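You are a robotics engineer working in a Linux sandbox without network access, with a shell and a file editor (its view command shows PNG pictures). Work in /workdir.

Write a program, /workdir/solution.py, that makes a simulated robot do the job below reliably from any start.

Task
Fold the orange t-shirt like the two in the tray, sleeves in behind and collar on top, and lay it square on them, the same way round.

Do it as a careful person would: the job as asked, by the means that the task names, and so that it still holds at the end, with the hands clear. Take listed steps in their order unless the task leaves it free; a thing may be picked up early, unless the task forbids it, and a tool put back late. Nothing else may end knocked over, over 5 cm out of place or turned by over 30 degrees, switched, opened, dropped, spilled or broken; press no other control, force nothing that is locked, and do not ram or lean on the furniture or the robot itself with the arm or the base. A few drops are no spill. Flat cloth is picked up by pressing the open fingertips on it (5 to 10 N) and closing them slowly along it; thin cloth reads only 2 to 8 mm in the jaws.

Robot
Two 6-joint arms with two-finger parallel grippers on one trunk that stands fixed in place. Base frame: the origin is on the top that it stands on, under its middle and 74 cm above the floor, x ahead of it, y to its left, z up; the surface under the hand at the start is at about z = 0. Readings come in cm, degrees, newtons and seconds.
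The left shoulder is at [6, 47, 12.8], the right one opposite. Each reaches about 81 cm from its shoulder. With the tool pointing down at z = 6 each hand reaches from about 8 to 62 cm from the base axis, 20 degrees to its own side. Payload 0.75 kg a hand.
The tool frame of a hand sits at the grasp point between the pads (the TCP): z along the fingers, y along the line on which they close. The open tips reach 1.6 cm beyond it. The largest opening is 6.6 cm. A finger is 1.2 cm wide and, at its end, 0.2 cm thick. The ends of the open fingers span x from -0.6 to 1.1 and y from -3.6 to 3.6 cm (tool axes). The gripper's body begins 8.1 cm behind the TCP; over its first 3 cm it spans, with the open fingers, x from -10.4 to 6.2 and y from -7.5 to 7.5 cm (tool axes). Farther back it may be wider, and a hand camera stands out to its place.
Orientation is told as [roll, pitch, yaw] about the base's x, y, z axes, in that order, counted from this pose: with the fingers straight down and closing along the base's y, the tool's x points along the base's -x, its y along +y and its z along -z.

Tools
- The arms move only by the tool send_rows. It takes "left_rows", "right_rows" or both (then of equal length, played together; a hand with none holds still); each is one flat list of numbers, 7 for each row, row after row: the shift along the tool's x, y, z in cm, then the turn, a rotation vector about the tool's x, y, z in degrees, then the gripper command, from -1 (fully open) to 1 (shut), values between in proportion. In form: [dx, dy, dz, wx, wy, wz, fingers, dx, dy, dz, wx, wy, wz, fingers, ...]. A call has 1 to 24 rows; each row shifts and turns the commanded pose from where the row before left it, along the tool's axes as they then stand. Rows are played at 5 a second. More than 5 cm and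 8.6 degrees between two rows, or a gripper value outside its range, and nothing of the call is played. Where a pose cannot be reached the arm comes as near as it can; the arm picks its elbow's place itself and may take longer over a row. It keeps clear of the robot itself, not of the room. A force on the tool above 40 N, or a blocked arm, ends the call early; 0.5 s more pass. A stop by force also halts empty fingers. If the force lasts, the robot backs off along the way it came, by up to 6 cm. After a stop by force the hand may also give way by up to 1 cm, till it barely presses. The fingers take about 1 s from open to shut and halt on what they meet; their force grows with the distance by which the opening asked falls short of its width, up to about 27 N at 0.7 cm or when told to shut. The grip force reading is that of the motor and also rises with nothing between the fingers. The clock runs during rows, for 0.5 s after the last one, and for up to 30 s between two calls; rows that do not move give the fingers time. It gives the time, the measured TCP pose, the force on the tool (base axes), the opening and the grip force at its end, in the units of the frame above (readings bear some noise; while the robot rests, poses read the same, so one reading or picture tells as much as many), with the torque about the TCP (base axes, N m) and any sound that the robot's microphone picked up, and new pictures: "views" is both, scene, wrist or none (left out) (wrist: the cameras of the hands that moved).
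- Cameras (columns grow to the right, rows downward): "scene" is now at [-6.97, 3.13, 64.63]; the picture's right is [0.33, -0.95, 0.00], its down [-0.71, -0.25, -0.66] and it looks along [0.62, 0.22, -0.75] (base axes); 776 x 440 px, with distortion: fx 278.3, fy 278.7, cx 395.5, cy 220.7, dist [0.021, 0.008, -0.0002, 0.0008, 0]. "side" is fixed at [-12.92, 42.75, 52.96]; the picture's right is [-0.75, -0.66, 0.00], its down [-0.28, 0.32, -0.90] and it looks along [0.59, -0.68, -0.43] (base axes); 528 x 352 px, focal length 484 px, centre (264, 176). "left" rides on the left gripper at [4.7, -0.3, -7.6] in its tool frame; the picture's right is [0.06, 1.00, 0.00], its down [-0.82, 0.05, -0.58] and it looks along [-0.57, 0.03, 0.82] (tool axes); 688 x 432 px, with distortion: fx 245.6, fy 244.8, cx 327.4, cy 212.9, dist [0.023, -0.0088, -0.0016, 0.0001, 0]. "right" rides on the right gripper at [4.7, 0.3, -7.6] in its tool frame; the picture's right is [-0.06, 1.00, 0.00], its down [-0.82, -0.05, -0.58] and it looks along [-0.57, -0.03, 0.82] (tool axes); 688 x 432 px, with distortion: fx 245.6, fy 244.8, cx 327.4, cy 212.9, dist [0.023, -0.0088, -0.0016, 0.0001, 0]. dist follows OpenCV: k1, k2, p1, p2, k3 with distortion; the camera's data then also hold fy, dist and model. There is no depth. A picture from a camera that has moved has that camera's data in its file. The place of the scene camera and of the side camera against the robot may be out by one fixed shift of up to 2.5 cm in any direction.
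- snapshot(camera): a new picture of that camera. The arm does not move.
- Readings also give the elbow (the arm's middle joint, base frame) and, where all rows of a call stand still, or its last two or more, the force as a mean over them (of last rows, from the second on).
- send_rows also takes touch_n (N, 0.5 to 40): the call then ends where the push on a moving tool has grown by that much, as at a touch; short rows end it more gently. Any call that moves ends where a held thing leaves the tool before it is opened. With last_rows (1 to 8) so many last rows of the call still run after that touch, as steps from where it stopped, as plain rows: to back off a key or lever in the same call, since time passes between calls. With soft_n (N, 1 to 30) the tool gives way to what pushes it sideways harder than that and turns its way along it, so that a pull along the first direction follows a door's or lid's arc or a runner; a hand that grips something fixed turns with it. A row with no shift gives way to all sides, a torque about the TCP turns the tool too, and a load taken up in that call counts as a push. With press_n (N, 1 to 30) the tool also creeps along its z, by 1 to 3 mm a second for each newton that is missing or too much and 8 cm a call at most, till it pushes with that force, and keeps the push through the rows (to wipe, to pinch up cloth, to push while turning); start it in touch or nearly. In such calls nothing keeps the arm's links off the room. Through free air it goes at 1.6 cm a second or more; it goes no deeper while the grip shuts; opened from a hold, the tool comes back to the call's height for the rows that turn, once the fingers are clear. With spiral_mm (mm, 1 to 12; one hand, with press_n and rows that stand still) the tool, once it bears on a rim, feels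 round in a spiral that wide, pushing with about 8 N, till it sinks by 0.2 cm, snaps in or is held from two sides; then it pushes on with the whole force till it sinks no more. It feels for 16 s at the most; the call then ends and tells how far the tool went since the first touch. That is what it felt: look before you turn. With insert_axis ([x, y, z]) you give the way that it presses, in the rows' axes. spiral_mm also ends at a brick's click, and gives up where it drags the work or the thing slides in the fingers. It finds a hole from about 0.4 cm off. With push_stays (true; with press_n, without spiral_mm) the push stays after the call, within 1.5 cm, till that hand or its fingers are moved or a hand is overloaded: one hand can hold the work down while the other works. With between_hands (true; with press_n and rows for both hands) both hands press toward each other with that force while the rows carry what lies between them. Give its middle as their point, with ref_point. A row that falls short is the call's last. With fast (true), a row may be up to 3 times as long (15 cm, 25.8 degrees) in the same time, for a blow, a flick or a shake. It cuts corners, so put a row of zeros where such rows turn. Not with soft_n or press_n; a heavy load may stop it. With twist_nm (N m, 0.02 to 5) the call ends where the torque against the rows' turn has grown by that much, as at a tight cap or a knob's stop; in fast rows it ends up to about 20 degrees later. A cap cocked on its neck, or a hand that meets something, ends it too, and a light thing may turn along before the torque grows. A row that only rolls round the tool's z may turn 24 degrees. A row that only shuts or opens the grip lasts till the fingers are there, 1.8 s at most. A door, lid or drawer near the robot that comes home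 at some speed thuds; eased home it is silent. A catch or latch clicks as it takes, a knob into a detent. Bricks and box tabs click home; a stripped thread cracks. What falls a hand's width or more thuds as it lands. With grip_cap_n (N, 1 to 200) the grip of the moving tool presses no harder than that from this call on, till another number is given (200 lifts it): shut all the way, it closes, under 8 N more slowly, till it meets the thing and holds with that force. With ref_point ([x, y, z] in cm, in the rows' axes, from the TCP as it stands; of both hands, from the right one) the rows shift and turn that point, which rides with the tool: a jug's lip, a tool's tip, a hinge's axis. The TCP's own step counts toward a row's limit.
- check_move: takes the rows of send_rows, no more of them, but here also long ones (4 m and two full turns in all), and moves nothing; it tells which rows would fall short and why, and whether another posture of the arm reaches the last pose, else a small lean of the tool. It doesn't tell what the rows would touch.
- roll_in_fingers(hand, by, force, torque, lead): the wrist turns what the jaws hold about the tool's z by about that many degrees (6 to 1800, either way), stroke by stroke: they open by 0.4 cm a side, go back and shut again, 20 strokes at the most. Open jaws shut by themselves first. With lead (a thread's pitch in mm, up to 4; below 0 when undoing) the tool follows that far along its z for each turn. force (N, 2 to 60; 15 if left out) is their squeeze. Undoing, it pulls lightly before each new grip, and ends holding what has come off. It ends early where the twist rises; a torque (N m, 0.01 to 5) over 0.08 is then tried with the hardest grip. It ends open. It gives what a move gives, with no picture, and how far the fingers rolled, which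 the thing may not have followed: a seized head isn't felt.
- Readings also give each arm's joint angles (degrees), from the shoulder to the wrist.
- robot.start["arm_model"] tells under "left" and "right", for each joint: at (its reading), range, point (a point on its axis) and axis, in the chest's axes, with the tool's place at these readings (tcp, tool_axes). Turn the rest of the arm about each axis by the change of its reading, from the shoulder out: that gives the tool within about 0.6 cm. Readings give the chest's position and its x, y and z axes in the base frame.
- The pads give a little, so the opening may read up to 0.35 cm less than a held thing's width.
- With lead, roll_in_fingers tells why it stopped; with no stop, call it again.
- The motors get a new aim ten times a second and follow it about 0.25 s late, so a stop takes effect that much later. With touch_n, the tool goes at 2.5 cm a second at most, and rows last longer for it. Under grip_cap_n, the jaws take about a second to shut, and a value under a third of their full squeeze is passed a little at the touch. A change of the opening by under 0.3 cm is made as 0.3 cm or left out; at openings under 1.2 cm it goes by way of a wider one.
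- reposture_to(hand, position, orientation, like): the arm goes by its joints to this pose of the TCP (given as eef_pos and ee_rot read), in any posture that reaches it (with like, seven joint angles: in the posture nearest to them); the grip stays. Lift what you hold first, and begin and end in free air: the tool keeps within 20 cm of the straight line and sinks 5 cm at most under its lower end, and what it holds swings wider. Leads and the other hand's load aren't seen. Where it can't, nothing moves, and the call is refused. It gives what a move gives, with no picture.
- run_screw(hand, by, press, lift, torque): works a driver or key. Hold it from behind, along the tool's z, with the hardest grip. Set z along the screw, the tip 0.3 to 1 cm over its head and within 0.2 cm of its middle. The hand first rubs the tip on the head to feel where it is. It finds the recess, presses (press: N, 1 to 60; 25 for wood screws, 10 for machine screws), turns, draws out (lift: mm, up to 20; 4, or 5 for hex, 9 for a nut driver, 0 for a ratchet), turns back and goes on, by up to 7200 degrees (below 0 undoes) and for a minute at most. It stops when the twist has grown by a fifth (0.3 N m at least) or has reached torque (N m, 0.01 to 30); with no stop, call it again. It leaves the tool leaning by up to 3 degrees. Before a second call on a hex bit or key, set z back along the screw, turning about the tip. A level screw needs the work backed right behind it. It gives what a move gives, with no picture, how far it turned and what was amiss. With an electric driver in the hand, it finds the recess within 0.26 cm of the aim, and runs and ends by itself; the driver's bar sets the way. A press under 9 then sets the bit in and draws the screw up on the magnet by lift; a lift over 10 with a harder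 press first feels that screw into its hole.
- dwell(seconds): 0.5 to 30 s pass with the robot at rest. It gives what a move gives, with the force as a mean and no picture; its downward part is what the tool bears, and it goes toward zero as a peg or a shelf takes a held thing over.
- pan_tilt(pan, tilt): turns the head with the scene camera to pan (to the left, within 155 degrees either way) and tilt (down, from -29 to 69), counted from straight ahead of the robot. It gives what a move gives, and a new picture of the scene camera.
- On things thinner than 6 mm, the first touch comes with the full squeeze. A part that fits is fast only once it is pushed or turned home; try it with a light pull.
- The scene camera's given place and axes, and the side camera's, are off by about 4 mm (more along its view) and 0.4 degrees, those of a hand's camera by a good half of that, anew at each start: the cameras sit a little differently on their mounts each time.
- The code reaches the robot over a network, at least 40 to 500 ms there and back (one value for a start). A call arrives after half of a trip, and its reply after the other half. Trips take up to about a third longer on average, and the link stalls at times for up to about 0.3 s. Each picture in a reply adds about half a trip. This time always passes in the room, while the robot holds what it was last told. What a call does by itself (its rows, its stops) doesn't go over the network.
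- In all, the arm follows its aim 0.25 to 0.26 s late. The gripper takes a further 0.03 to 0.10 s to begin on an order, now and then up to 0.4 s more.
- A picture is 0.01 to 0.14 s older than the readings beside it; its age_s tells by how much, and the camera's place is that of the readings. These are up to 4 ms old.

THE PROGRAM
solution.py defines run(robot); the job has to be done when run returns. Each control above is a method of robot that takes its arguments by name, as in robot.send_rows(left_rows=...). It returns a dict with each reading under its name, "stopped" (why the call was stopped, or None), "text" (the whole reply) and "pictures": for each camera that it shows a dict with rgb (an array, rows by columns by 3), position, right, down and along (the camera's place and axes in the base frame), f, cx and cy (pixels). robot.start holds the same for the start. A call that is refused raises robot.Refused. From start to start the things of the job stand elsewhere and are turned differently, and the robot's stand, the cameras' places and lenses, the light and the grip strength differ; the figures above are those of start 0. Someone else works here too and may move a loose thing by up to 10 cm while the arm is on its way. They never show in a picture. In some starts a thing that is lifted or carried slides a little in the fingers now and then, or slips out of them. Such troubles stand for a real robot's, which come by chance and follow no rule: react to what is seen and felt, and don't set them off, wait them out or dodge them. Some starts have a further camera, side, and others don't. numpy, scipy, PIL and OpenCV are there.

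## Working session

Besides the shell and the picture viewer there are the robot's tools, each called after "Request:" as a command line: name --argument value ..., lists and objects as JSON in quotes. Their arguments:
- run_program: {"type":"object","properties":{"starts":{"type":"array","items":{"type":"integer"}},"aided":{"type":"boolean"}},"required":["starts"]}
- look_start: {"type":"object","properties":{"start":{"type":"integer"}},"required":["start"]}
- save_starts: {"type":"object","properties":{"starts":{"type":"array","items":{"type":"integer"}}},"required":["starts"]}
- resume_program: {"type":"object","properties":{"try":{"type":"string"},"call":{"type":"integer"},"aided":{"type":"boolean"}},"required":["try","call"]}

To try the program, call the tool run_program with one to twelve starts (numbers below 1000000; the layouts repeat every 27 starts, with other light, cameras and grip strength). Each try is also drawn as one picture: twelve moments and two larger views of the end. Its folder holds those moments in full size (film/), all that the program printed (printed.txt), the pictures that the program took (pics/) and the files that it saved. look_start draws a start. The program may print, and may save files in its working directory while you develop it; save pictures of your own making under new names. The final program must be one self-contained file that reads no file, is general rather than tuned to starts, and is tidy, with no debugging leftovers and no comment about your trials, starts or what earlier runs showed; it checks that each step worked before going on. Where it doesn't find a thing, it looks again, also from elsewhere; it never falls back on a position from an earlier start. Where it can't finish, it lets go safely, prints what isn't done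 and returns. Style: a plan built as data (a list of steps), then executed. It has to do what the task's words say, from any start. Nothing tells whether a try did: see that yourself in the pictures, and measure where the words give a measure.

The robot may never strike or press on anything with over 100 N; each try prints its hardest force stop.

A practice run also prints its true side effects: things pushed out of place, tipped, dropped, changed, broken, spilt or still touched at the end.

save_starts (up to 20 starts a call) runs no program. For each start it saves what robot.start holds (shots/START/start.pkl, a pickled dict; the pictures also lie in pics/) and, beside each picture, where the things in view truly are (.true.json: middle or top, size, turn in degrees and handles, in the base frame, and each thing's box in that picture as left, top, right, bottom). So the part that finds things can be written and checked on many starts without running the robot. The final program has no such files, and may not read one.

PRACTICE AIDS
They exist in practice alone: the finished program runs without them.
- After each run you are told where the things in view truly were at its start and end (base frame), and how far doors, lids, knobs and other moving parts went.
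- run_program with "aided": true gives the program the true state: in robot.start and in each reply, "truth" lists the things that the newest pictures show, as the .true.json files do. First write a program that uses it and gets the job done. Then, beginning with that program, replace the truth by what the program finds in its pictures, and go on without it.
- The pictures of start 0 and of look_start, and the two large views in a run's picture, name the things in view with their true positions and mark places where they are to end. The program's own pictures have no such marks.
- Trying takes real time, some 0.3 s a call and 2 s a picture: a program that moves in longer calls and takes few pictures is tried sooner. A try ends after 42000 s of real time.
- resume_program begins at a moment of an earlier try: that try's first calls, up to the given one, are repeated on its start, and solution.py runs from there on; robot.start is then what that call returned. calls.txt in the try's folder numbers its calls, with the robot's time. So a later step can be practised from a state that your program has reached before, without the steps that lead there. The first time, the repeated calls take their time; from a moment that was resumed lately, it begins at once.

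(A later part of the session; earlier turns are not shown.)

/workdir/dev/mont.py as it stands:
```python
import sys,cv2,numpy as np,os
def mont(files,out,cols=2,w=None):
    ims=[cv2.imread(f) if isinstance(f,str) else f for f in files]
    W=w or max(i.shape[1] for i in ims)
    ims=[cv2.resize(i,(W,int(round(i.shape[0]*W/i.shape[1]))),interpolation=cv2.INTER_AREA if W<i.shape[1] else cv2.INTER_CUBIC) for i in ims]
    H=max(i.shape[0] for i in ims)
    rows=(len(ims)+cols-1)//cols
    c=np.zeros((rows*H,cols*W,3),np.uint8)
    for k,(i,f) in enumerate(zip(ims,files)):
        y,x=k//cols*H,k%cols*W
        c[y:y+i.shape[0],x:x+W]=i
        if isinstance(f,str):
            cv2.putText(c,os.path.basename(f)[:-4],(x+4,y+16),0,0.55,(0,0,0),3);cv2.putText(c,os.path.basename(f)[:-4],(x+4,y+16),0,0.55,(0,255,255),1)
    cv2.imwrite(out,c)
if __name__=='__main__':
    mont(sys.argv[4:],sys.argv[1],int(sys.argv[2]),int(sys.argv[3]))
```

```bash
cd /workdir; cat > dev/lib1.py <<'EOF'
import numpy as np, cv2, time, pickle, json, os
from scipy.spatial.transform import Rotation as Rot
R0=np.diag([-1.,1,-1]); HANDS=('left','right'); UP=np.array([0,0,1.])
LOG=open('log.txt','w') if os.path.basename(os.path.dirname(os.getcwd()))=='runs' else None
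def log(*a):
    if LOG: print(*a,file=LOG,flush=True)
    else: print(*a)
def rpy2R(rpy): return Rot.from_euler('xyz',rpy,degrees=True).as_matrix()@R0
def R2rpy(R): return Rot.from_matrix(R@R0).as_euler('xyz',degrees=True)
def unit(v): v=np.asarray(v,float); return v/max(np.linalg.norm(v),1e-9)
def P(xy,z): return np.array([xy[0],xy[1],z],float)
SH={'left':np.array([6,47,12.8]),'right':np.array([6,-47,12.8])}
UA,FA,TL=30.59,30.0,20.0
def arm(h,p,R):
    w=p-TL*R[:,2]-SH[h]; d=np.linalg.norm(w)
    if d>UA+FA-0.01: return d,None,None
    rad=unit([w[0],w[1],0]); el=np.arctan2(w[2],np.hypot(w[0],w[1]))
    a=el+np.arccos(np.clip((UA**2+d*d-FA**2)/(2*UA*d),-1,1))
    e=UA*(np.cos(a)*rad+np.sin(a)*UP); f=unit(w-e)
    return d,np.degrees(np.arccos(np.clip(f@R[:,2],-1,1))),90-np.degrees(a)-11.3
def ok(h,p,R,dmax=58.0):
    d,j5,j2=arm(h,p,R)
    return 14<d<=dmax and 14<j5<121 and j2<66
def stance(h,p,yaw,lean=None,minlean=0):
    rad=unit([p[0]-SH[h][0],p[1]-SH[h][1],0]); ax=np.cross(rad,UP)
    for l in ([lean] if lean is not None else np.arange(minlean,91,1.0)):
        R=Rot.from_rotvec(ax*np.radians(l)).as_matrix()@rpy2R([0,0,yaw])
        if lean is not None or ok(h,np.asarray(p,float),R): return R
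    raise RuntimeError(f'unreachable {h} {p}')
def gcmd(w): return 1-2*w/6.6
class Bot:
    def __init__(s,robot):
        s.r=robot; s.last=robot.start
        s.cmd={h:s.pose(h) for h in HANDS}
        s.g={h:(gcmd(s.last[h+'_gripper_width']) if s.last[h+'_gripper_width']>1 else 1) for h in HANDS}
        s.t0=time.time(); s.truth={}; s.k=0; s.rec=[]; s.see(robot.start)
        s.yaw={h:s.guess_yaw(h) for h in HANDS}
    def guess_yaw(s,h):
        R=s.cmd[h][1]; z=R[:,2]; ax=np.cross(z,-UP); n=np.linalg.norm(ax)
        Q=Rot.from_rotvec(ax/max(n,1e-9)*np.arctan2(n,-z[2])).as_matrix()@R
        return float(np.degrees(np.arctan2(-Q[1,0],-Q[0,0])))
    def pose(s,h): return np.array(s.last[h+'_eef_pos'],float),rpy2R(s.last[h+'_ee_rot'])
    def see(s,r):
        for t in r.get('truth',[]) or []:
            s.truth[t['name']]=t
            if 'orange' in t['name']: log('      truth',t['own_corners'],'neck',t['neck'],'open',t['lies_open'],'top',t['top_z'])
    def note(s,tag,r):
        s.k+=1
        if 'left_eef_pos' in r: s.last=r
        log(f"{s.k} [{tag}] t={r.get('time_s')} wall={time.time()-s.t0:.0f} {r['stopped'] or ''}",[l for l in r['text'].split('\n') if 'reach' in l or 'short' in l or 'sound' in l or 'hear' in l] or '')
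        for h in HANDS:
            if h+'_eef_pos' in r: log('   ',h[0],r[h+'_eef_pos'],r[h+'_ee_rot'],'cmd',np.round(s.cmd[h][0],1),'F',r[h+'_wrist_force'],'w',r[h+'_gripper_width'])
        s.see(r)
        s.rec.append((s.k,tag,{k:v for k,v in r.items() if k!='pictures'}))
        pickle.dump(s.rec,open('rec.pkl','wb'))
    def go(s,tag='',step=4.5,hold=0,n=1,lean=None,**kw):
        """left/right: list of waypoints (pos, yaw, grip); auto lean"""
        tg={h:kw.pop(h) for h in HANDS if h in kw}
        tg={h:(t if isinstance(t,list) else [t]) for h,t in tg.items()}
        paths={h:[] for h in tg}; cur={h:(s.cmd[h][0],s.cmd[h][1],s.g[h]) for h in tg}
        for i in range(len(next(iter(tg.values())))):
            N=n; T={}
            for h in tg:
                q,yaw,g=(tuple(tg[h][i])+(None,None))[:3]
                p,R,g0=cur[h]
                keep=q is None and yaw is None
                q=p if q is None else np.array(q,float); g=g0 if g is None else g
                if yaw is not None and np.ndim(yaw)==2: Q=yaw
                else:
                    if yaw is not None: s.yaw[h]=yaw
                    Q=R if keep else stance(h,q,s.yaw[h],lean)
                rv=Rot.from_matrix(R.T@Q).as_rotvec()
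                N=max(N,int(np.ceil(np.linalg.norm(q-p)/step)),int(np.ceil(np.degrees(np.linalg.norm(rv))/(24 if kw.get('fast') else 8.2))))
                T[h]=(p,R,q,rv,g0,g); cur[h]=(q,Q,g)
            for h,(p,R,q,rv,g0,g) in T.items():
                paths[h]+=[(p+(q-p)*a,R@Rot.from_rotvec(rv*a).as_matrix(),g0+(g-g0)*a) for a in np.arange(1,N+1)/N]
        for h in paths: paths[h]+=[paths[h][-1]]*hold
        return s.play(tag,paths,**kw)
    def play(s,tag,paths,**kw):
        N=len(next(iter(paths.values())))
        views=kw.pop('views',None)
        for i in range(0,N,24):
            a=dict(kw)
            for h,pa in paths.items():
                p,R=s.cmd[h]; rows=[]
                for q,Q,g in pa[i:i+24]:
                    rows+=list(R.T@(q-p))+list(Rot.from_matrix(R.T@Q).as_rotvec(degrees=True))+[float(np.clip(g,-1,1))]; p,R=q,Q
                s.cmd[h]=(p,R); s.g[h]=g; a[h+'_rows']=[float(x) for x in rows]
            if views and i+24>=N: a['views']=views
            r=s.r.send_rows(**a); s.note(tag,r)
            if r['stopped'] or 'short by' in r['text']:
                for h in paths: s.cmd[h]=s.pose(h)
                break
        return r
    def snap(s,cam='scene'):
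        r=s.r.snapshot(camera=cam); s.note('snap '+cam,r); return r['pictures'][cam]
    def head(s,pan,tilt):
        r=s.r.pan_tilt(pan=pan,tilt=tilt); s.note('head',r); return r['pictures']['scene']
    def pinch(s,pts,width=4.0,depth=0.7,zsafe=12):
        """pts: hand -> (xy, yaw)"""
        s.go('above',**{h:[(P(xy,zsafe),yaw,gcmd(width)),(P(xy,4),yaw)] for h,(xy,yaw) in pts.items()})
        for h,(xy,yaw) in pts.items(): pass
        s.go('down',step=1.5,**{h:(P(xy,depth),yaw) for h,(xy,yaw) in pts.items()})
        s.go('shut',n=4,**{h:(None,None,1) for h in pts})
    @property
    def shirt(s): return s.truth['orange t-shirt']
    def corners(s): return np.array(s.shirt['own_corners'])
EOF
cat > dev/e3.py <<'EOF'
def run(robot):
    b=Bot(robot)
    b.head(0,60)
    c=b.corners(); m=np.array(b.shirt['centre'])
    l=c[3][:2]+1.0*unit(m[:2]-c[3][:2]); r=c[2][:2]+1.0*unit(m[:2]-c[2][:2])
    b.pinch({'left':(l,0),'right':(r,0)},zsafe=16)
    b.go('lift',left=[(P(l,15),0),(P([32,14],46),0)],right=[(P(r,15),0),(P([32,-20],46),0)],views='both')
    b.go('spread',left=(P([42,17],44),0),right=(P([42,-23],44),0),views='both')
    b.snap('side')
    b.go('lay',left=[(P([48,17],34),0),(P([12,17],4),0)],right=[(P([48,-23],34),0),(P([12,-23],4),0)],step=3,views='scene')
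    b.go('open',left=(None,None,0),right=(None,None,0))
    b.go('away',left=[(P([12,19],10),0),(P([20,32],30),0)],right=[(P([12,-25],10),0),(P([20,-38],30),0)],views='scene')
    b.snap('side')
EOF
cat dev/lib1.py dev/e3.py > solution.py
```

```text
(no output)
```

Request:
run_program --starts '[0,25]' --aided true

```text
start 0: the program ran to its end; ended at 25 s after 11 calls; force stops 0; side effects: none; picture: runs/007_start0/film.png
truly, at the start (base frame, cm): orange t-shirt middle [31.6, -2.0, 3.4], its own corners (two of the hem, then the upper outer ends) [[34.9, 1.8, 0.1], [32.6, -4.4, 0.1], [31.4, -11.4, 0.1], [30.4, 5.8, 0.1]], the middle of its top edge [31.8, -5.3, 6.2], 18% lying open; folded green t-shirt middle [35.6, 38.9, 3.5], turned 86.0 degrees; folded blue t-shirt middle [34.6, 38.9, 1.4], turned 84.0 degrees; ironing tray middle [36.3, 38.4, 0.7], turned 85.0 degrees
truly, at the end (base frame, cm): orange t-shirt middle [17.2, -1.1, 1.0], its own corners (two of the hem, then the upper outer ends) [[30.2, 18.0, 1.5], [37.1, -4.6, 0.4], [14.3, -24.2, 0.8], [12.9, 14.4, 0.1]], the middle of its top edge [7.9, -10.5, 0.2], 63% lying open; folded green t-shirt middle [35.6, 38.9, 3.5], turned 86.0 degrees; folded blue t-shirt middle [34.6, 38.9, 1.4], turned 84.0 degrees; ironing tray middle [36.3, 38.4, 0.7], turned 85.0 degrees

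start 25: the program ran to its end; ended at 26 s after 11 calls; force stops 0; side effects: none; picture: runs/007_start25/film.png
truly, at the start (base frame, cm): orange t-shirt middle [33.0, 1.2, 3.4], its own corners (two of the hem, then the upper outer ends) [[36.1, 5.2, 0.1], [34.0, -1.1, 0.1], [33.1, -8.2, 0.1], [31.4, 9.0, 0.1]], the middle of its top edge [33.2, -2.1, 6.2], 18% lying open; folded green t-shirt middle [33.1, 45.3, 3.5], turned 91.0 degrees; folded blue t-shirt middle [32.1, 45.0, 1.4], turned 88.0 degrees; ironing tray middle [33.8, 44.8, 0.7], turned 90.0 degrees
truly, at the end (base frame, cm): orange t-shirt middle [26.1, 15.5, 2.0], its own corners (two of the hem, then the upper outer ends) [[37.8, 20.5, 3.5], [37.6, 16.0, 2.4], [34.0, 12.0, 3.6], [24.6, 20.9, 0.1]], the middle of its top edge [21.0, 14.1, 1.5], 28% lying open; folded green t-shirt middle [33.1, 45.3, 3.5], turned 91.0 degrees; folded blue t-shirt middle [32.1, 45.0, 1.4], turned 88.0 degrees; ironing tray middle [33.8, 44.8, 0.7], turned 90.0 degrees
```

```bash
cd /workdir; cat runs/007_start0/log.txt | cut -c1-170; grep -A2 -E 'shut|lift' runs/007_start25/log.txt | cut -c1-170; cd runs/007_start0/pics; ls; python3 /workdir/dev/mont.py /workdir/tmp/a.png 2 900 00[5-9]_scene.png 01*_scene.png 00[5-9]_side.png 01*_side.png
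```

```text
      truth [[34.9, 1.8, 0.1], [32.6, -4.4, 0.1], [31.4, -11.4, 0.1], [30.4, 5.8, 0.1]] neck [31.8, -5.3, 6.2] open 0.18 top 11.3
1 [head] t=1.4 wall=2  
    l [33.16, 12.61, 24.27] [0.6, 0.3, 0.0] cmd [33.1 12.6 24.3] F [-2.2, 3.7, -2.4] w 6.6
    r [31.42, -16.37, 24.24] [-0.6, 0.5, 0.0] cmd [ 31.4 -16.4  24.2] F [-0.5, -0.2, -0.6] w 6.6
      truth [[34.9, 1.8, 0.1], [32.6, -4.4, 0.1], [31.4, -11.4, 0.1], [30.4, 5.8, 0.1]] neck [31.8, -5.3, 6.2] open 0.18 top 11.3
2 [above] t=3.7 wall=12  
    l [30.65, 4.75, 4.91] [-0.5, -0.6, 0.1] cmd [30.6  4.8  4. ] F [-0.2, 0.2, 3.8] w 3.97
    r [31.45, -10.14, 4.84] [0.4, -0.4, -0.1] cmd [ 31.4 -10.4   4. ] F [1.4, -1.4, 2.7] w 4.0
      truth [[34.9, 1.8, 0.1], [32.6, -4.4, 0.1], [31.4, -11.4, 0.1], [30.3, 5.9, 0.1]] neck [31.6, -5.2, 5.8] open 0.19 top 8.8
3 [down] t=5.2 wall=47  
    l [31.02, 4.66, 2.5] [-1.0, -1.1, 0.4] cmd [30.6  4.8  0.7] F [-0.6, 7.6, 14.2] w 3.94
    r [31.92, -10.05, 2.26] [1.2, -1.1, -0.3] cmd [ 31.4 -10.4   0.7] F [-1.0, -5.5, 14.7] w 3.97
      truth [[35.3, 1.8, 0.1], [33.3, -4.9, 0.1], [31.7, -11.3, 0.1], [30.4, 5.9, 0.1]] neck [32.0, -5.5, 3.5] open 0.19 top 7.3
4 [shut] t=8.0 wall=104  
    l [31.21, 4.55, 2.3] [-1.5, -1.2, 0.5] cmd [30.6  4.8  0.7] F [-0.8, 6.3, 9.6] w 0.43
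    r [32.02, -10.04, 2.16] [1.4, -1.1, -0.6] cmd [ 31.4 -10.4   0.7] F [1.0, -2.0, 13.6] w 0.31
      truth [[35.3, 1.8, 0.1], [33.4, -5.0, 0.1], [31.8, -12.4, 0.1], [30.4, 5.9, 0.1]] neck [31.4, -7.2, 3.8] open 0.19 top 7.0
5 [lift] t=11.3 wall=144  
    l [32.3, 13.72, 44.97] [-28.6, -20.7, 5.4] cmd [32. 14. 46.] F [-0.6, -0.5, -6.2] w 0.37
    r [31.7, -20.24, 45.99] [21.7, -19.4, -3.8] cmd [ 32. -20.  46.] F [-3.7, -4.4, -8.8] w 0.31
      truth [[37.7, 16.7, 27.6], [37.7, -3.1, 16.1], [33.0, -20.5, 40.7], [33.3, 15.7, 37.7]] neck [29.2, -9.2, 36.9] open 0.22 top 45.8
6 [spread] t=13.2 wall=166  
    l [41.14, 16.65, 44.05] [-28.0, -28.0, 6.7] cmd [42. 17. 44.] F [-7.5, 0.1, -11.4] w 0.37
    r [41.11, -22.4, 44.26] [20.2, -26.1, -3.5] cmd [ 42. -23.  44.] F [-7.6, 0.6, -10.8] w 0.31
      truth [[48.9, 16.5, 27.3], [50.3, -1.6, 19.4], [42.8, -22.4, 39.0], [43.5, 16.5, 36.5]] neck [38.4, -8.5, 40.1] open 0.26 top 44.4
7 [snap side] t=None wall=186  
      truth [[48.3, 16.3, 27.1], [48.5, -1.7, 19.0], [42.8, -22.4, 39.0], [43.4, 16.5, 36.5]] neck [38.5, -8.5, 40.1] open 0.25 top 44.4
8 [lay] t=19.1 wall=280  
    l [12.33, 16.33, 4.82] [-2.2, -0.9, 0.3] cmd [12. 17.  4.] F [1.6, -7.7, 3.3] w 0.37
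    r [12.34, -22.25, 4.71] [1.9, -0.9, 0.1] cmd [ 12. -23.   4.] F [0.4, 7.2, 3.7] w 0.31
      truth [[30.8, 17.9, 1.4], [37.0, -4.6, 0.4], [13.1, -24.6, 0.5], [14.9, 16.2, 0.2]] neck [8.9, -8.5, 2.1] open 0.6 top 4.7
9 [open] t=21.6 wall=321  
    l [12.34, 16.09, 4.76] [-2.9, -0.8, 0.8] cmd [12. 17.  4.] F [0.1, 1.3, -0.2] w 3.25
    r [12.09, -22.21, 4.65] [2.1, -0.5, 0.4] cmd [ 12. -23.   4.] F [-0.6, -1.3, -1.0] w 3.29
      truth [[30.2, 18.0, 1.5], [37.1, -4.6, 0.4], [14.3, -24.2, 0.8], [12.9, 14.4, 0.1]] neck [7.9, -10.5, 0.2] open 0.63 top 4.0
10 [away] t=24.2 wall=325  
    l [19.85, 32.1, 29.45] [0.4, 0.1, -0.2] cmd [20. 32. 30.] F [1.0, -0.8, -4.6] w 3.25
    r [19.79, -38.11, 29.59] [0.6, 0.0, 0.1] cmd [ 20. -38.  30.] F [-2.5, -0.3, -4.2] w 3.29
      truth [[30.2, 18.0, 1.5], [37.1, -4.6, 0.4], [14.3, -24.2, 0.8], [12.9, 14.4, 0.1]] neck [7.9, -10.5, 0.2] open 0.63 top 4.0
11 [snap side] t=None wall=326  
      truth [[30.2, 18.0, 1.5], [37.1, -4.6, 0.4], [14.3, -24.2, 0.8], [12.9, 14.4, 0.1]] neck [7.9, -10.5, 0.2] open 0.63 top 4.0
4 [shut] t=11.7 wall=192  
    l [32.28, 7.76, 2.65] [-2.1, -1.0, 1.5] cmd [31.6  8.   0.7] F [-0.9, 4.9, 19.8] w 0.62
    r [34.18, -7.3, 2.45] [1.5, -1.3, -0.9] cmd [33.1 -7.2  0.7] F [-0.5, -10.4, 13.9] w 0.31
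--
5 [lift] t=14.9 wall=270  
    l [30.96, 11.24, 44.49] [-29.7, -19.3, 2.1] cmd [32. 14. 46.] F [-3.1, -21.6, -11.3] w 0.28
    r [30.9, -16.97, 44.98] [22.9, -17.7, 1.1] cmd [ 32. -20.  46.] F [-4.6, 25.0, -7.8] w 0.45
000_left.json
000_left.png
000_right.json
000_right.png
000_scene.json
000_scene.png
000_side.json
000_side.png
001_scene.json
001_scene.png
006_left.json
006_left.png
006_right.json
006_right.png
006_scene.json
006_scene.png
007_left.json
007_left.png
007_right.json
007_right.png
007_scene.json
007_scene.png
008_side.json
008_side.png
009_scene.json
009_scene.png
011_scene.json
011_scene.png
012_side.json
012_side.png
```

View /workdir/tmp/a.png

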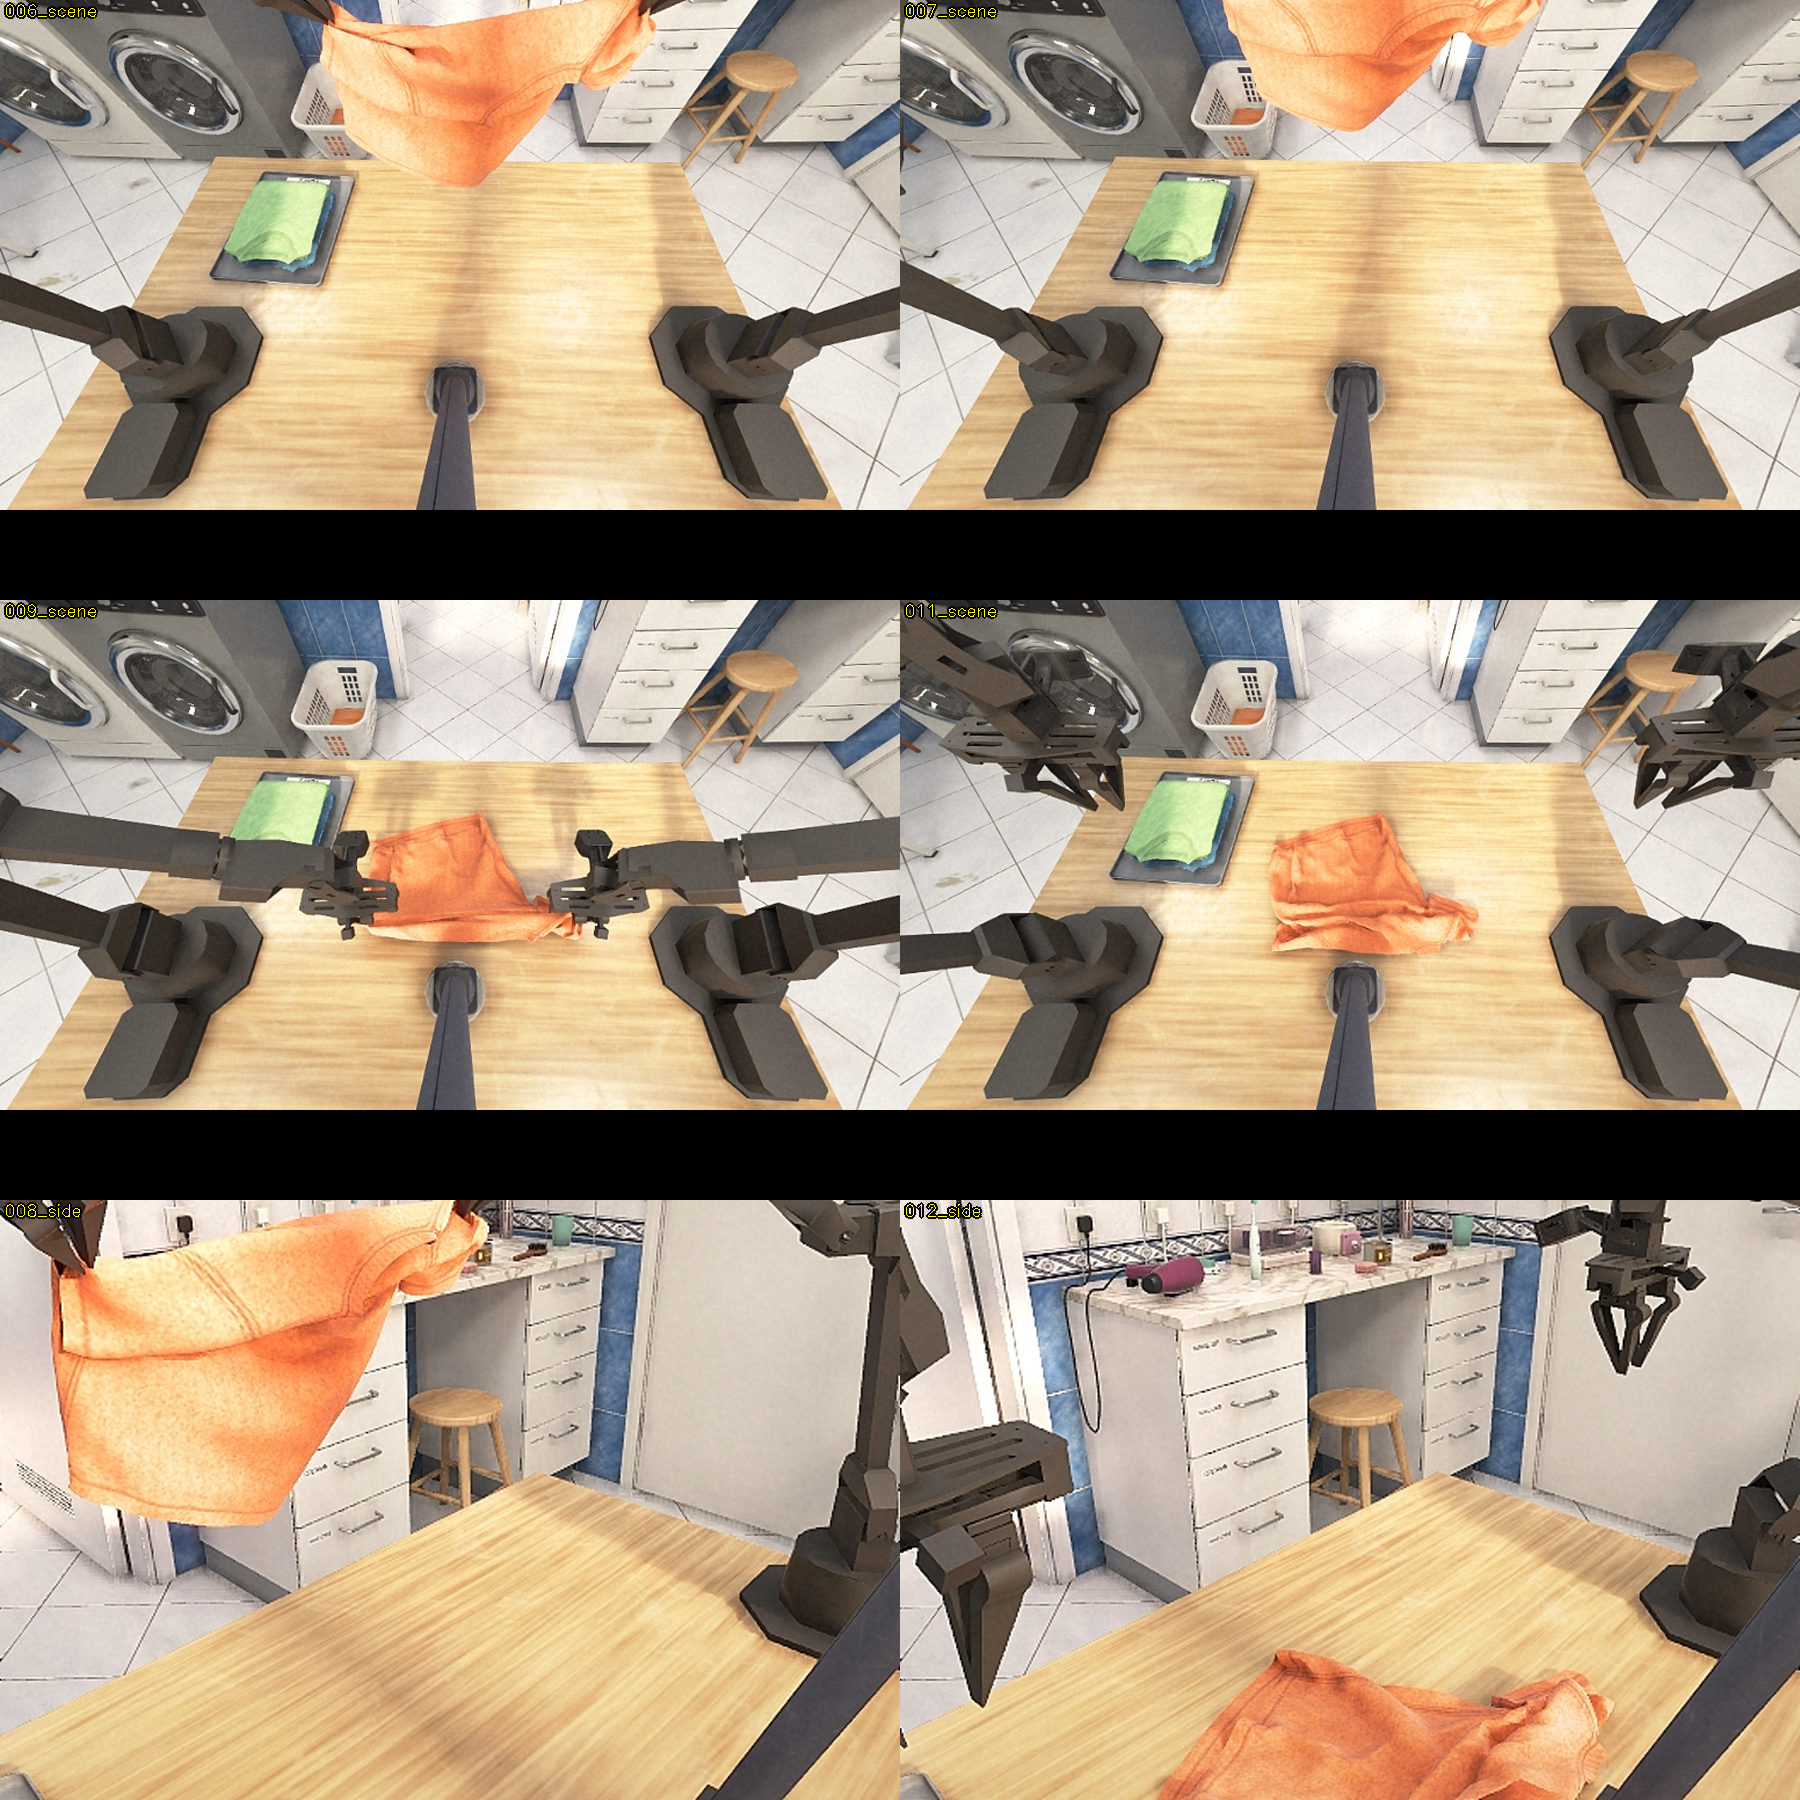

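```bash
cd /workdir; cat > dev/cam.py <<'EOF'
import numpy as np, cv2, json, pickle
def loadpic(path):
    p=json.load(open(path[:-4]+'.json')); p={k:(np.array(v) if isinstance(v,list) else v) for k,v in p.items()}
    p['rgb']=cv2.imread(path)[:,:,::-1].copy(); return p
def project(pic,X):
    X=np.asarray(X,float)-pic['position']
    z=X@pic['along']; z=np.where(z>1e-3,z,1e-3)
    x=X@pic['right']/z; y=X@pic['down']/z
    k1,k2,p1,p2,k3=pic.get('dist',np.zeros(5)); r2=x*x+y*y; f=1+r2*(k1+r2*(k2+r2*k3))
    return np.stack([pic['cx']+pic['f']*(x*f+2*p1*x*y+p2*(r2+2*x*x)),pic['cy']+pic.get('fy',pic['f'])*(y*f+p1*(r2+2*y*y)+2*p2*x*y)],-1)
def topdown(pic,x0=-40,x1=70,y0=-70,y1=70,res=0.25,z=0,img=None):
    xs=np.arange(x1,x0,-res); ys=np.arange(y1,y0,-res)
    X=np.stack(np.broadcast_arrays(xs[:,None],ys[None,:],z),-1)
    uv=project(pic,X).astype(np.float32)
    return cv2.remap(pic['rgb'] if img is None else img,uv[...,0],uv[...,1],cv2.INTER_CUBIC)
EOF
python3 - <<'EOF'
import sys; sys.path.insert(0,'dev')
from cam import *; from mont import mont
ims=[]
for i in [0,3,8,10,13,14,26,30,53-27+0,5,18,17]:
    s=pickle.load(open(f'shots/{i}/start.pkl','rb')); p=s['pictures']['scene']
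    t={x['name']:x for x in json.load(open(f'shots/{i}/pics/000_scene.true.json'))['things']}
    im=topdown(p,res=0.25,z=0)[:,:,::-1].copy()
    px=lambda q:(int((70-q[1])*4),int((70-q[0])*4))
    for n in ['ironing tray']:
        if n in t:
            o=t[n];a=np.radians(o['yaw']);u=np.array([np.cos(a),np.sin(a)]);v=np.array([-u[1],u[0]])
            c=[np.array(o['centre'][:2])+u*o['size'][0]/2*sx+v*o['size'][1]/2*sy for sx,sy in((1,1),(1,-1),(-1,-1),(-1,1))]
            cv2.polylines(im,[np.array([px(q) for q in c])],True,(255,0,255),1)
    for q in [(0,0),(6,47),(6,-47)]: cv2.drawMarker(im,px(q),(0,0,255),0,12,1)
    for q in [(6,47),(6,-47)]: cv2.circle(im,px(q),58*4,(255,0,0),1); cv2.circle(im,px(q),68*4,(255,255,0),1)
    cv2.putText(im,str(i),(5,25),0,1,(0,0,255),2); ims.append(im)
mont(ims[:8]+ims[9:10],'tmp/a.png',3)
EOF
```

```text
(no output)
```

View /workdir/tmp/a.png

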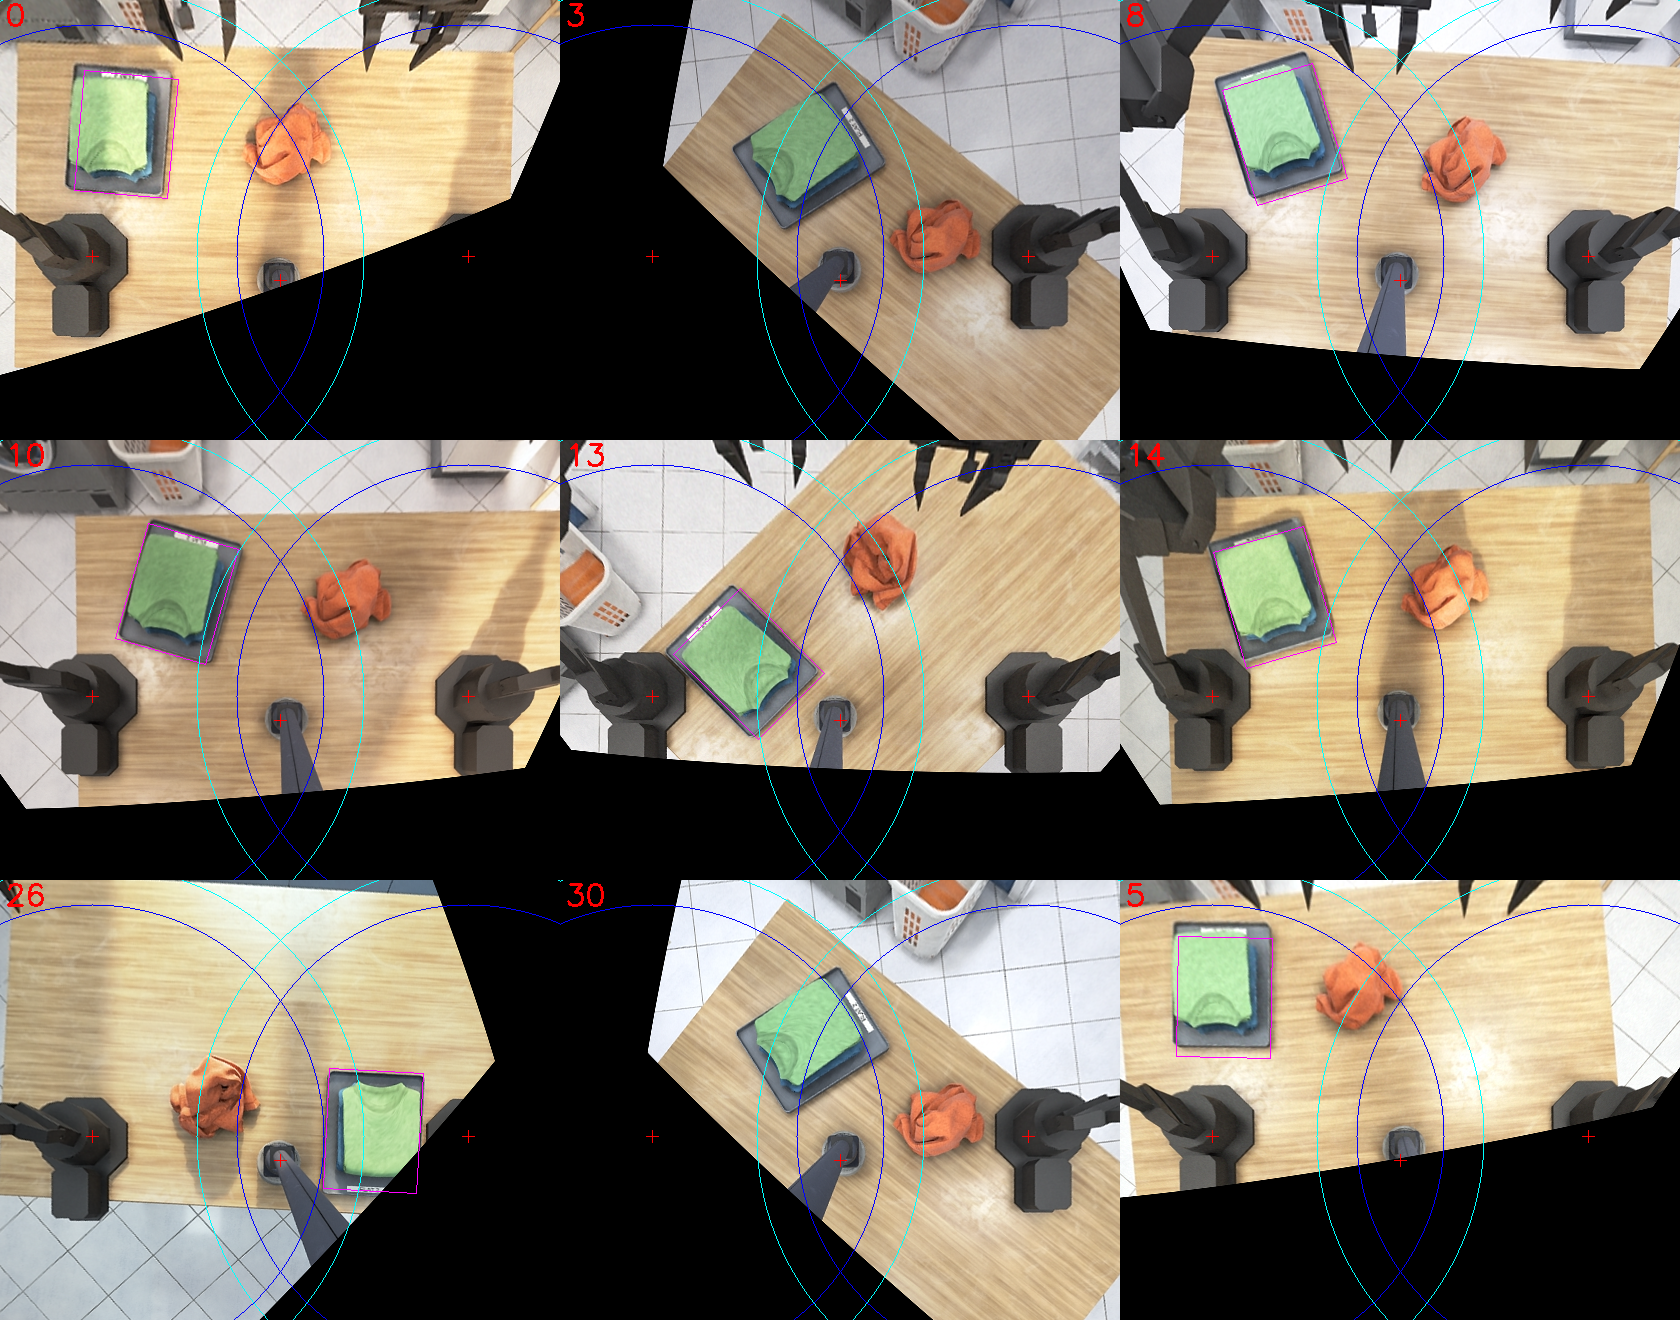

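```bash
cd /workdir; python3 - <<'EOF'
import sys; sys.path.insert(0,'dev')
from cam import *; from mont import mont
ims=[]
for i in [1,11,12,16,19,21,22,24,27,28,29,31,32,33,34,35,36,37,38,39]:
    s=pickle.load(open(f'shots/{i}/start.pkl','rb')); p=s['pictures']['scene']
    t={x['name']:x for x in json.load(open(f'shots/{i}/pics/000_scene.true.json'))['things']}
    c=t['orange t-shirt']['centre']
    im=topdown(p,c[0]-18,c[0]+22,c[1]-20,c[1]+20,res=0.2,z=0)
    f=cv2.GaussianBlur(im.astype(np.float32),(0,0),1)
    R,G,B=f[...,0],f[...,1],f[...,2]
    s1=(R-G)/(R-B+12)
    v=np.clip(s1*300,0,255).astype(np.uint8)
    o=np.hstack([im[:,:,::-1],cv2.applyColorMap(v,cv2.COLORMAP_JET)]); cv2.putText(o,str(i),(5,25),0,0.7,(0,0,255),2); ims.append(o)
mont(ims,'tmp/a.png',4)
EOF
```

```text
(no output)
```

View /workdir/tmp/a.png

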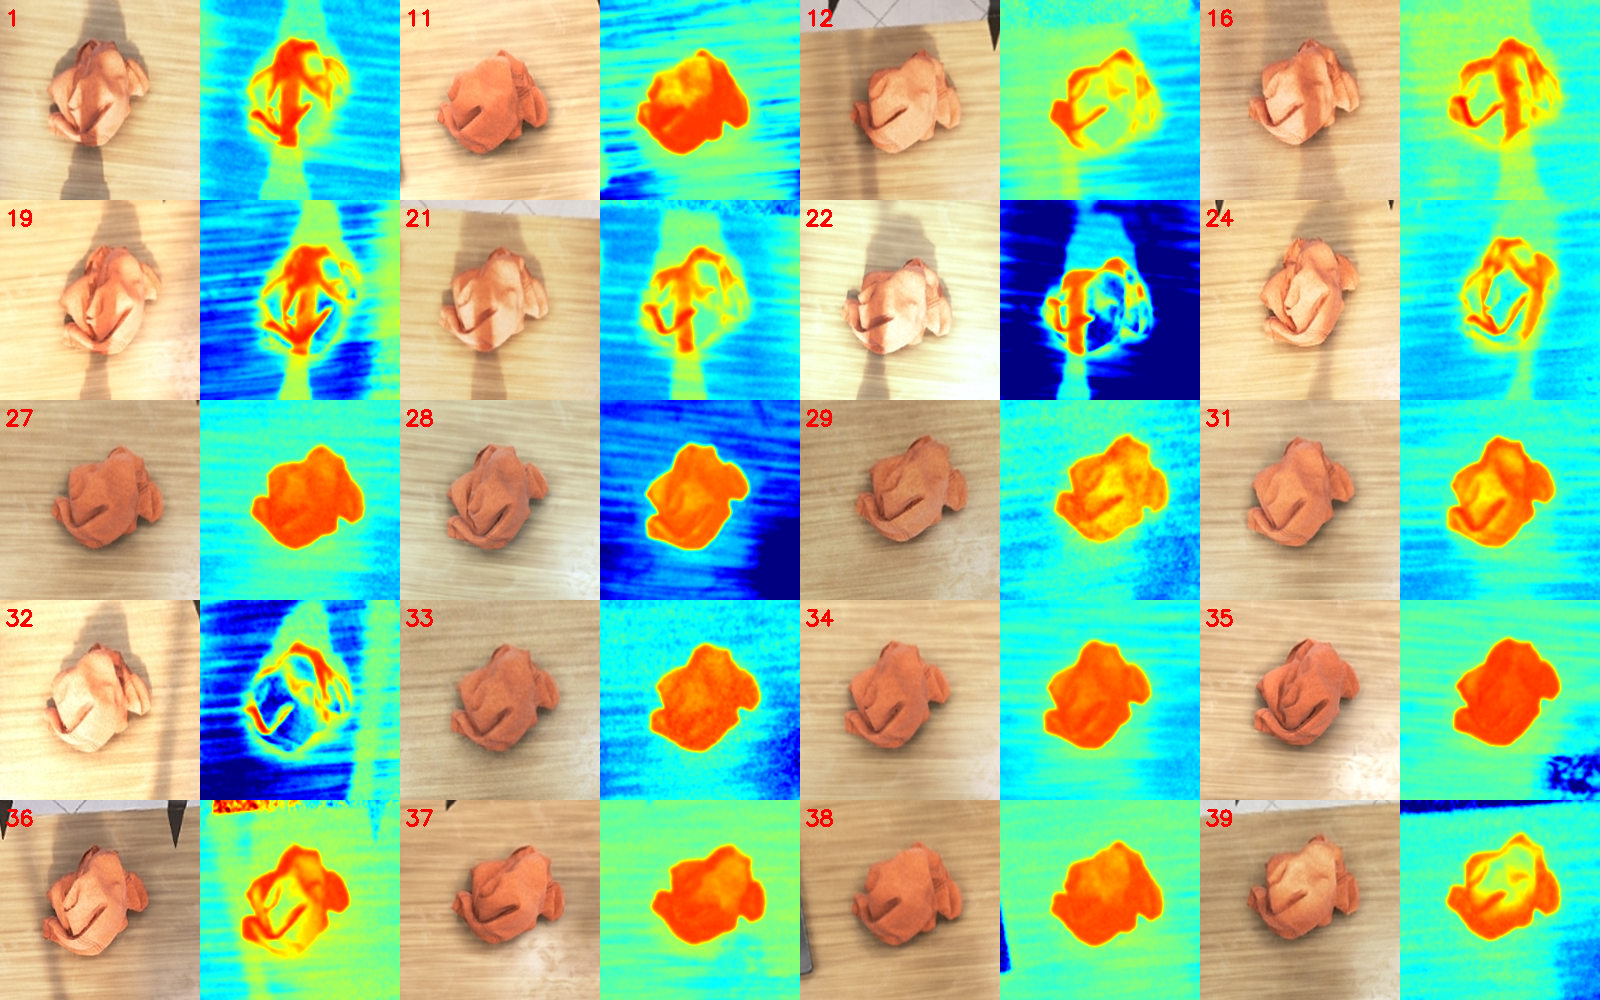

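```bash
cd /workdir; cat > dev/e4.py <<'EOF'
def flatten(b):
    c=b.corners(); m=c[:,:2].mean(0)
    l=c[0][:2]+1.5*unit(m-c[0][:2]); r=c[1][:2]+1.5*unit(m-c[1][:2])
    b.pinch({'left':(l,0),'right':(r,0)},zsafe=10,depth=1.0)
    b.go('lift',left=[(P(l,15),0),(P([32,7.5],46),0)],right=[(P(r,15),0),(P([32,-15.5],46),0)])
    b.head(0,35)
    b.go('lay',left=[(P([46,7.5],42),0),(P([46,7.5],36),0),(P([12,7.5],5),0),(P([9,7.5],3),0)],right=[(P([46,-15.5],42),0),(P([46,-15.5],36),0),(P([12,-15.5],5),0),(P([9,-15.5],3),0)],step=3.5)
    b.go('open',left=(None,None,0),right=(None,None,0))
    b.go('away',left=[(P([9,9],10),0),(P([20,32],30),0)],right=[(P([9,-17],10),0),(P([20,-38],30),0)])
    b.head(0,60)
    n=np.array(b.shirt['neck'])
    b.go('look',right=(P(n[:2]+[-8,0],12),rpy2R([0,10,0]),-1),views='wrist')
    b.go('look',right=(P([24,-12],28),rpy2R([10,10,0]),-1),views='wrist')
    b.go('away',right=(P([20,-38],30),0))
def lowest(b):
    b.head(0,58)
    m=np.array(b.shirt['centre'])
    X=27
    b.go('above',right=[(P(m,16),0,gcmd(5)),(P(m,4.0),0)],left=[(P([22,30],30),0),(P([22,30],30),0)])
    b.go('shut',right=(None,None,1))
    b.go('hang',right=[(P(m,20),0),(P([X,0],48),0)],views='scene')
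    low=min(b.corners()[:,2].min(),b.shirt['neck'][2]); L=48-low
    b.go('trail',right=[(P([X,2],L+1),0),(P([X,-24],L-16),0)],step=3.5,views='scene')
    c=b.corners(); tip=c[np.argmax(c[:,1]-c[:,2])]; log('tip',tip,np.argmax(c[:,1]-c[:,2]))
    g=tip[:2]+[0,-1.5]
    b.pinch({'left':(g,0)},zsafe=10,depth=1.0,width=4)
    b.go('open',right=(None,None,-0.5))
    b.go('hang',left=[(P(g,20),0),(P([X,2],54),0)],right=[(P([22,-34],30),0),(P([22,-34],30),0)],views='scene')
    low=min(b.corners()[:,2].min(),b.shirt['neck'][2]); L=54-low
    b.go('trail',left=[(P([X,-4],L+1),0),(P([X,22],L-16),0)],step=3.5,views='scene')
    c=b.corners(); tip=c[np.argmax(-c[:,1]-c[:,2])]; log('tip',tip,np.argmax(-c[:,1]-c[:,2]))
    g=tip[:2]+[0,1.5]
    b.pinch({'right':(g,0)},zsafe=10,depth=1.0,width=4)
    d=L-3
    b.go('lift',right=[(P(g,15),0),(P([36,-5-d/2],40),0)],left=[(P([X,20],L-10),0),(P([36,-5+d/2],40),0)])
    b.head(0,35)
    b.go('lay',right=[(P([46,-5-d/2],30),0),(P([16,-5-d/2],4),0)],left=[(P([46,-5+d/2],30),0),(P([16,-5+d/2],4),0)],step=3.5)
    b.go('open',left=(None,None,0),right=(None,None,0))
    b.go('away',left=[(P([16,-4+d/2],12),0),(P([20,32],30),0)],right=[(P([16,-6-d/2],12),0),(P([20,-38],30),0)])
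    b.head(0,60)
def run(robot):
    b=Bot(robot); log('T0',time.time())
    if robot.start.get('time_s',1)>0: flatten(b)
    else: lowest(b)
    log('T1',time.time())
EOF
cat dev/lib1.py dev/e4.py > solution.py
```

```text
(no output)
```

Request:
resume_program --try "runs/007_start0" --call 10 --aided true

```text
start 0: the program ran to its end; ended at 60 s after 12 calls; force stops 0; side effects: none; picture: runs/008_start0/film.png
truly, at the start (base frame, cm): orange t-shirt middle [31.6, -2.0, 3.4], its own corners (two of the hem, then the upper outer ends) [[34.9, 1.8, 0.1], [32.6, -4.4, 0.1], [31.4, -11.4, 0.1], [30.4, 5.8, 0.1]], the middle of its top edge [31.8, -5.3, 6.2], 18% lying open; folded green t-shirt middle [35.6, 38.9, 3.5], turned 86.0 degrees; folded blue t-shirt middle [34.6, 38.9, 1.4], turned 84.0 degrees; ironing tray middle [36.3, 38.4, 0.7], turned 85.0 degrees
truly, at the end (base frame, cm): orange t-shirt middle [27.3, -6.6, 1.0], its own corners (two of the hem, then the upper outer ends) [[9.8, 7.2, 2.6], [8.7, -16.9, 2.0], [42.0, -18.5, 1.6], [42.1, 3.2, 1.4]], the middle of its top edge [29.8, -7.9, 0.2], 61% lying open; folded green t-shirt middle [35.6, 38.9, 3.5], turned 86.0 degrees; folded blue t-shirt middle [34.6, 38.9, 1.4], turned 84.0 degrees; ironing tray middle [36.3, 38.4, 0.7], turned 85.0 degrees
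```

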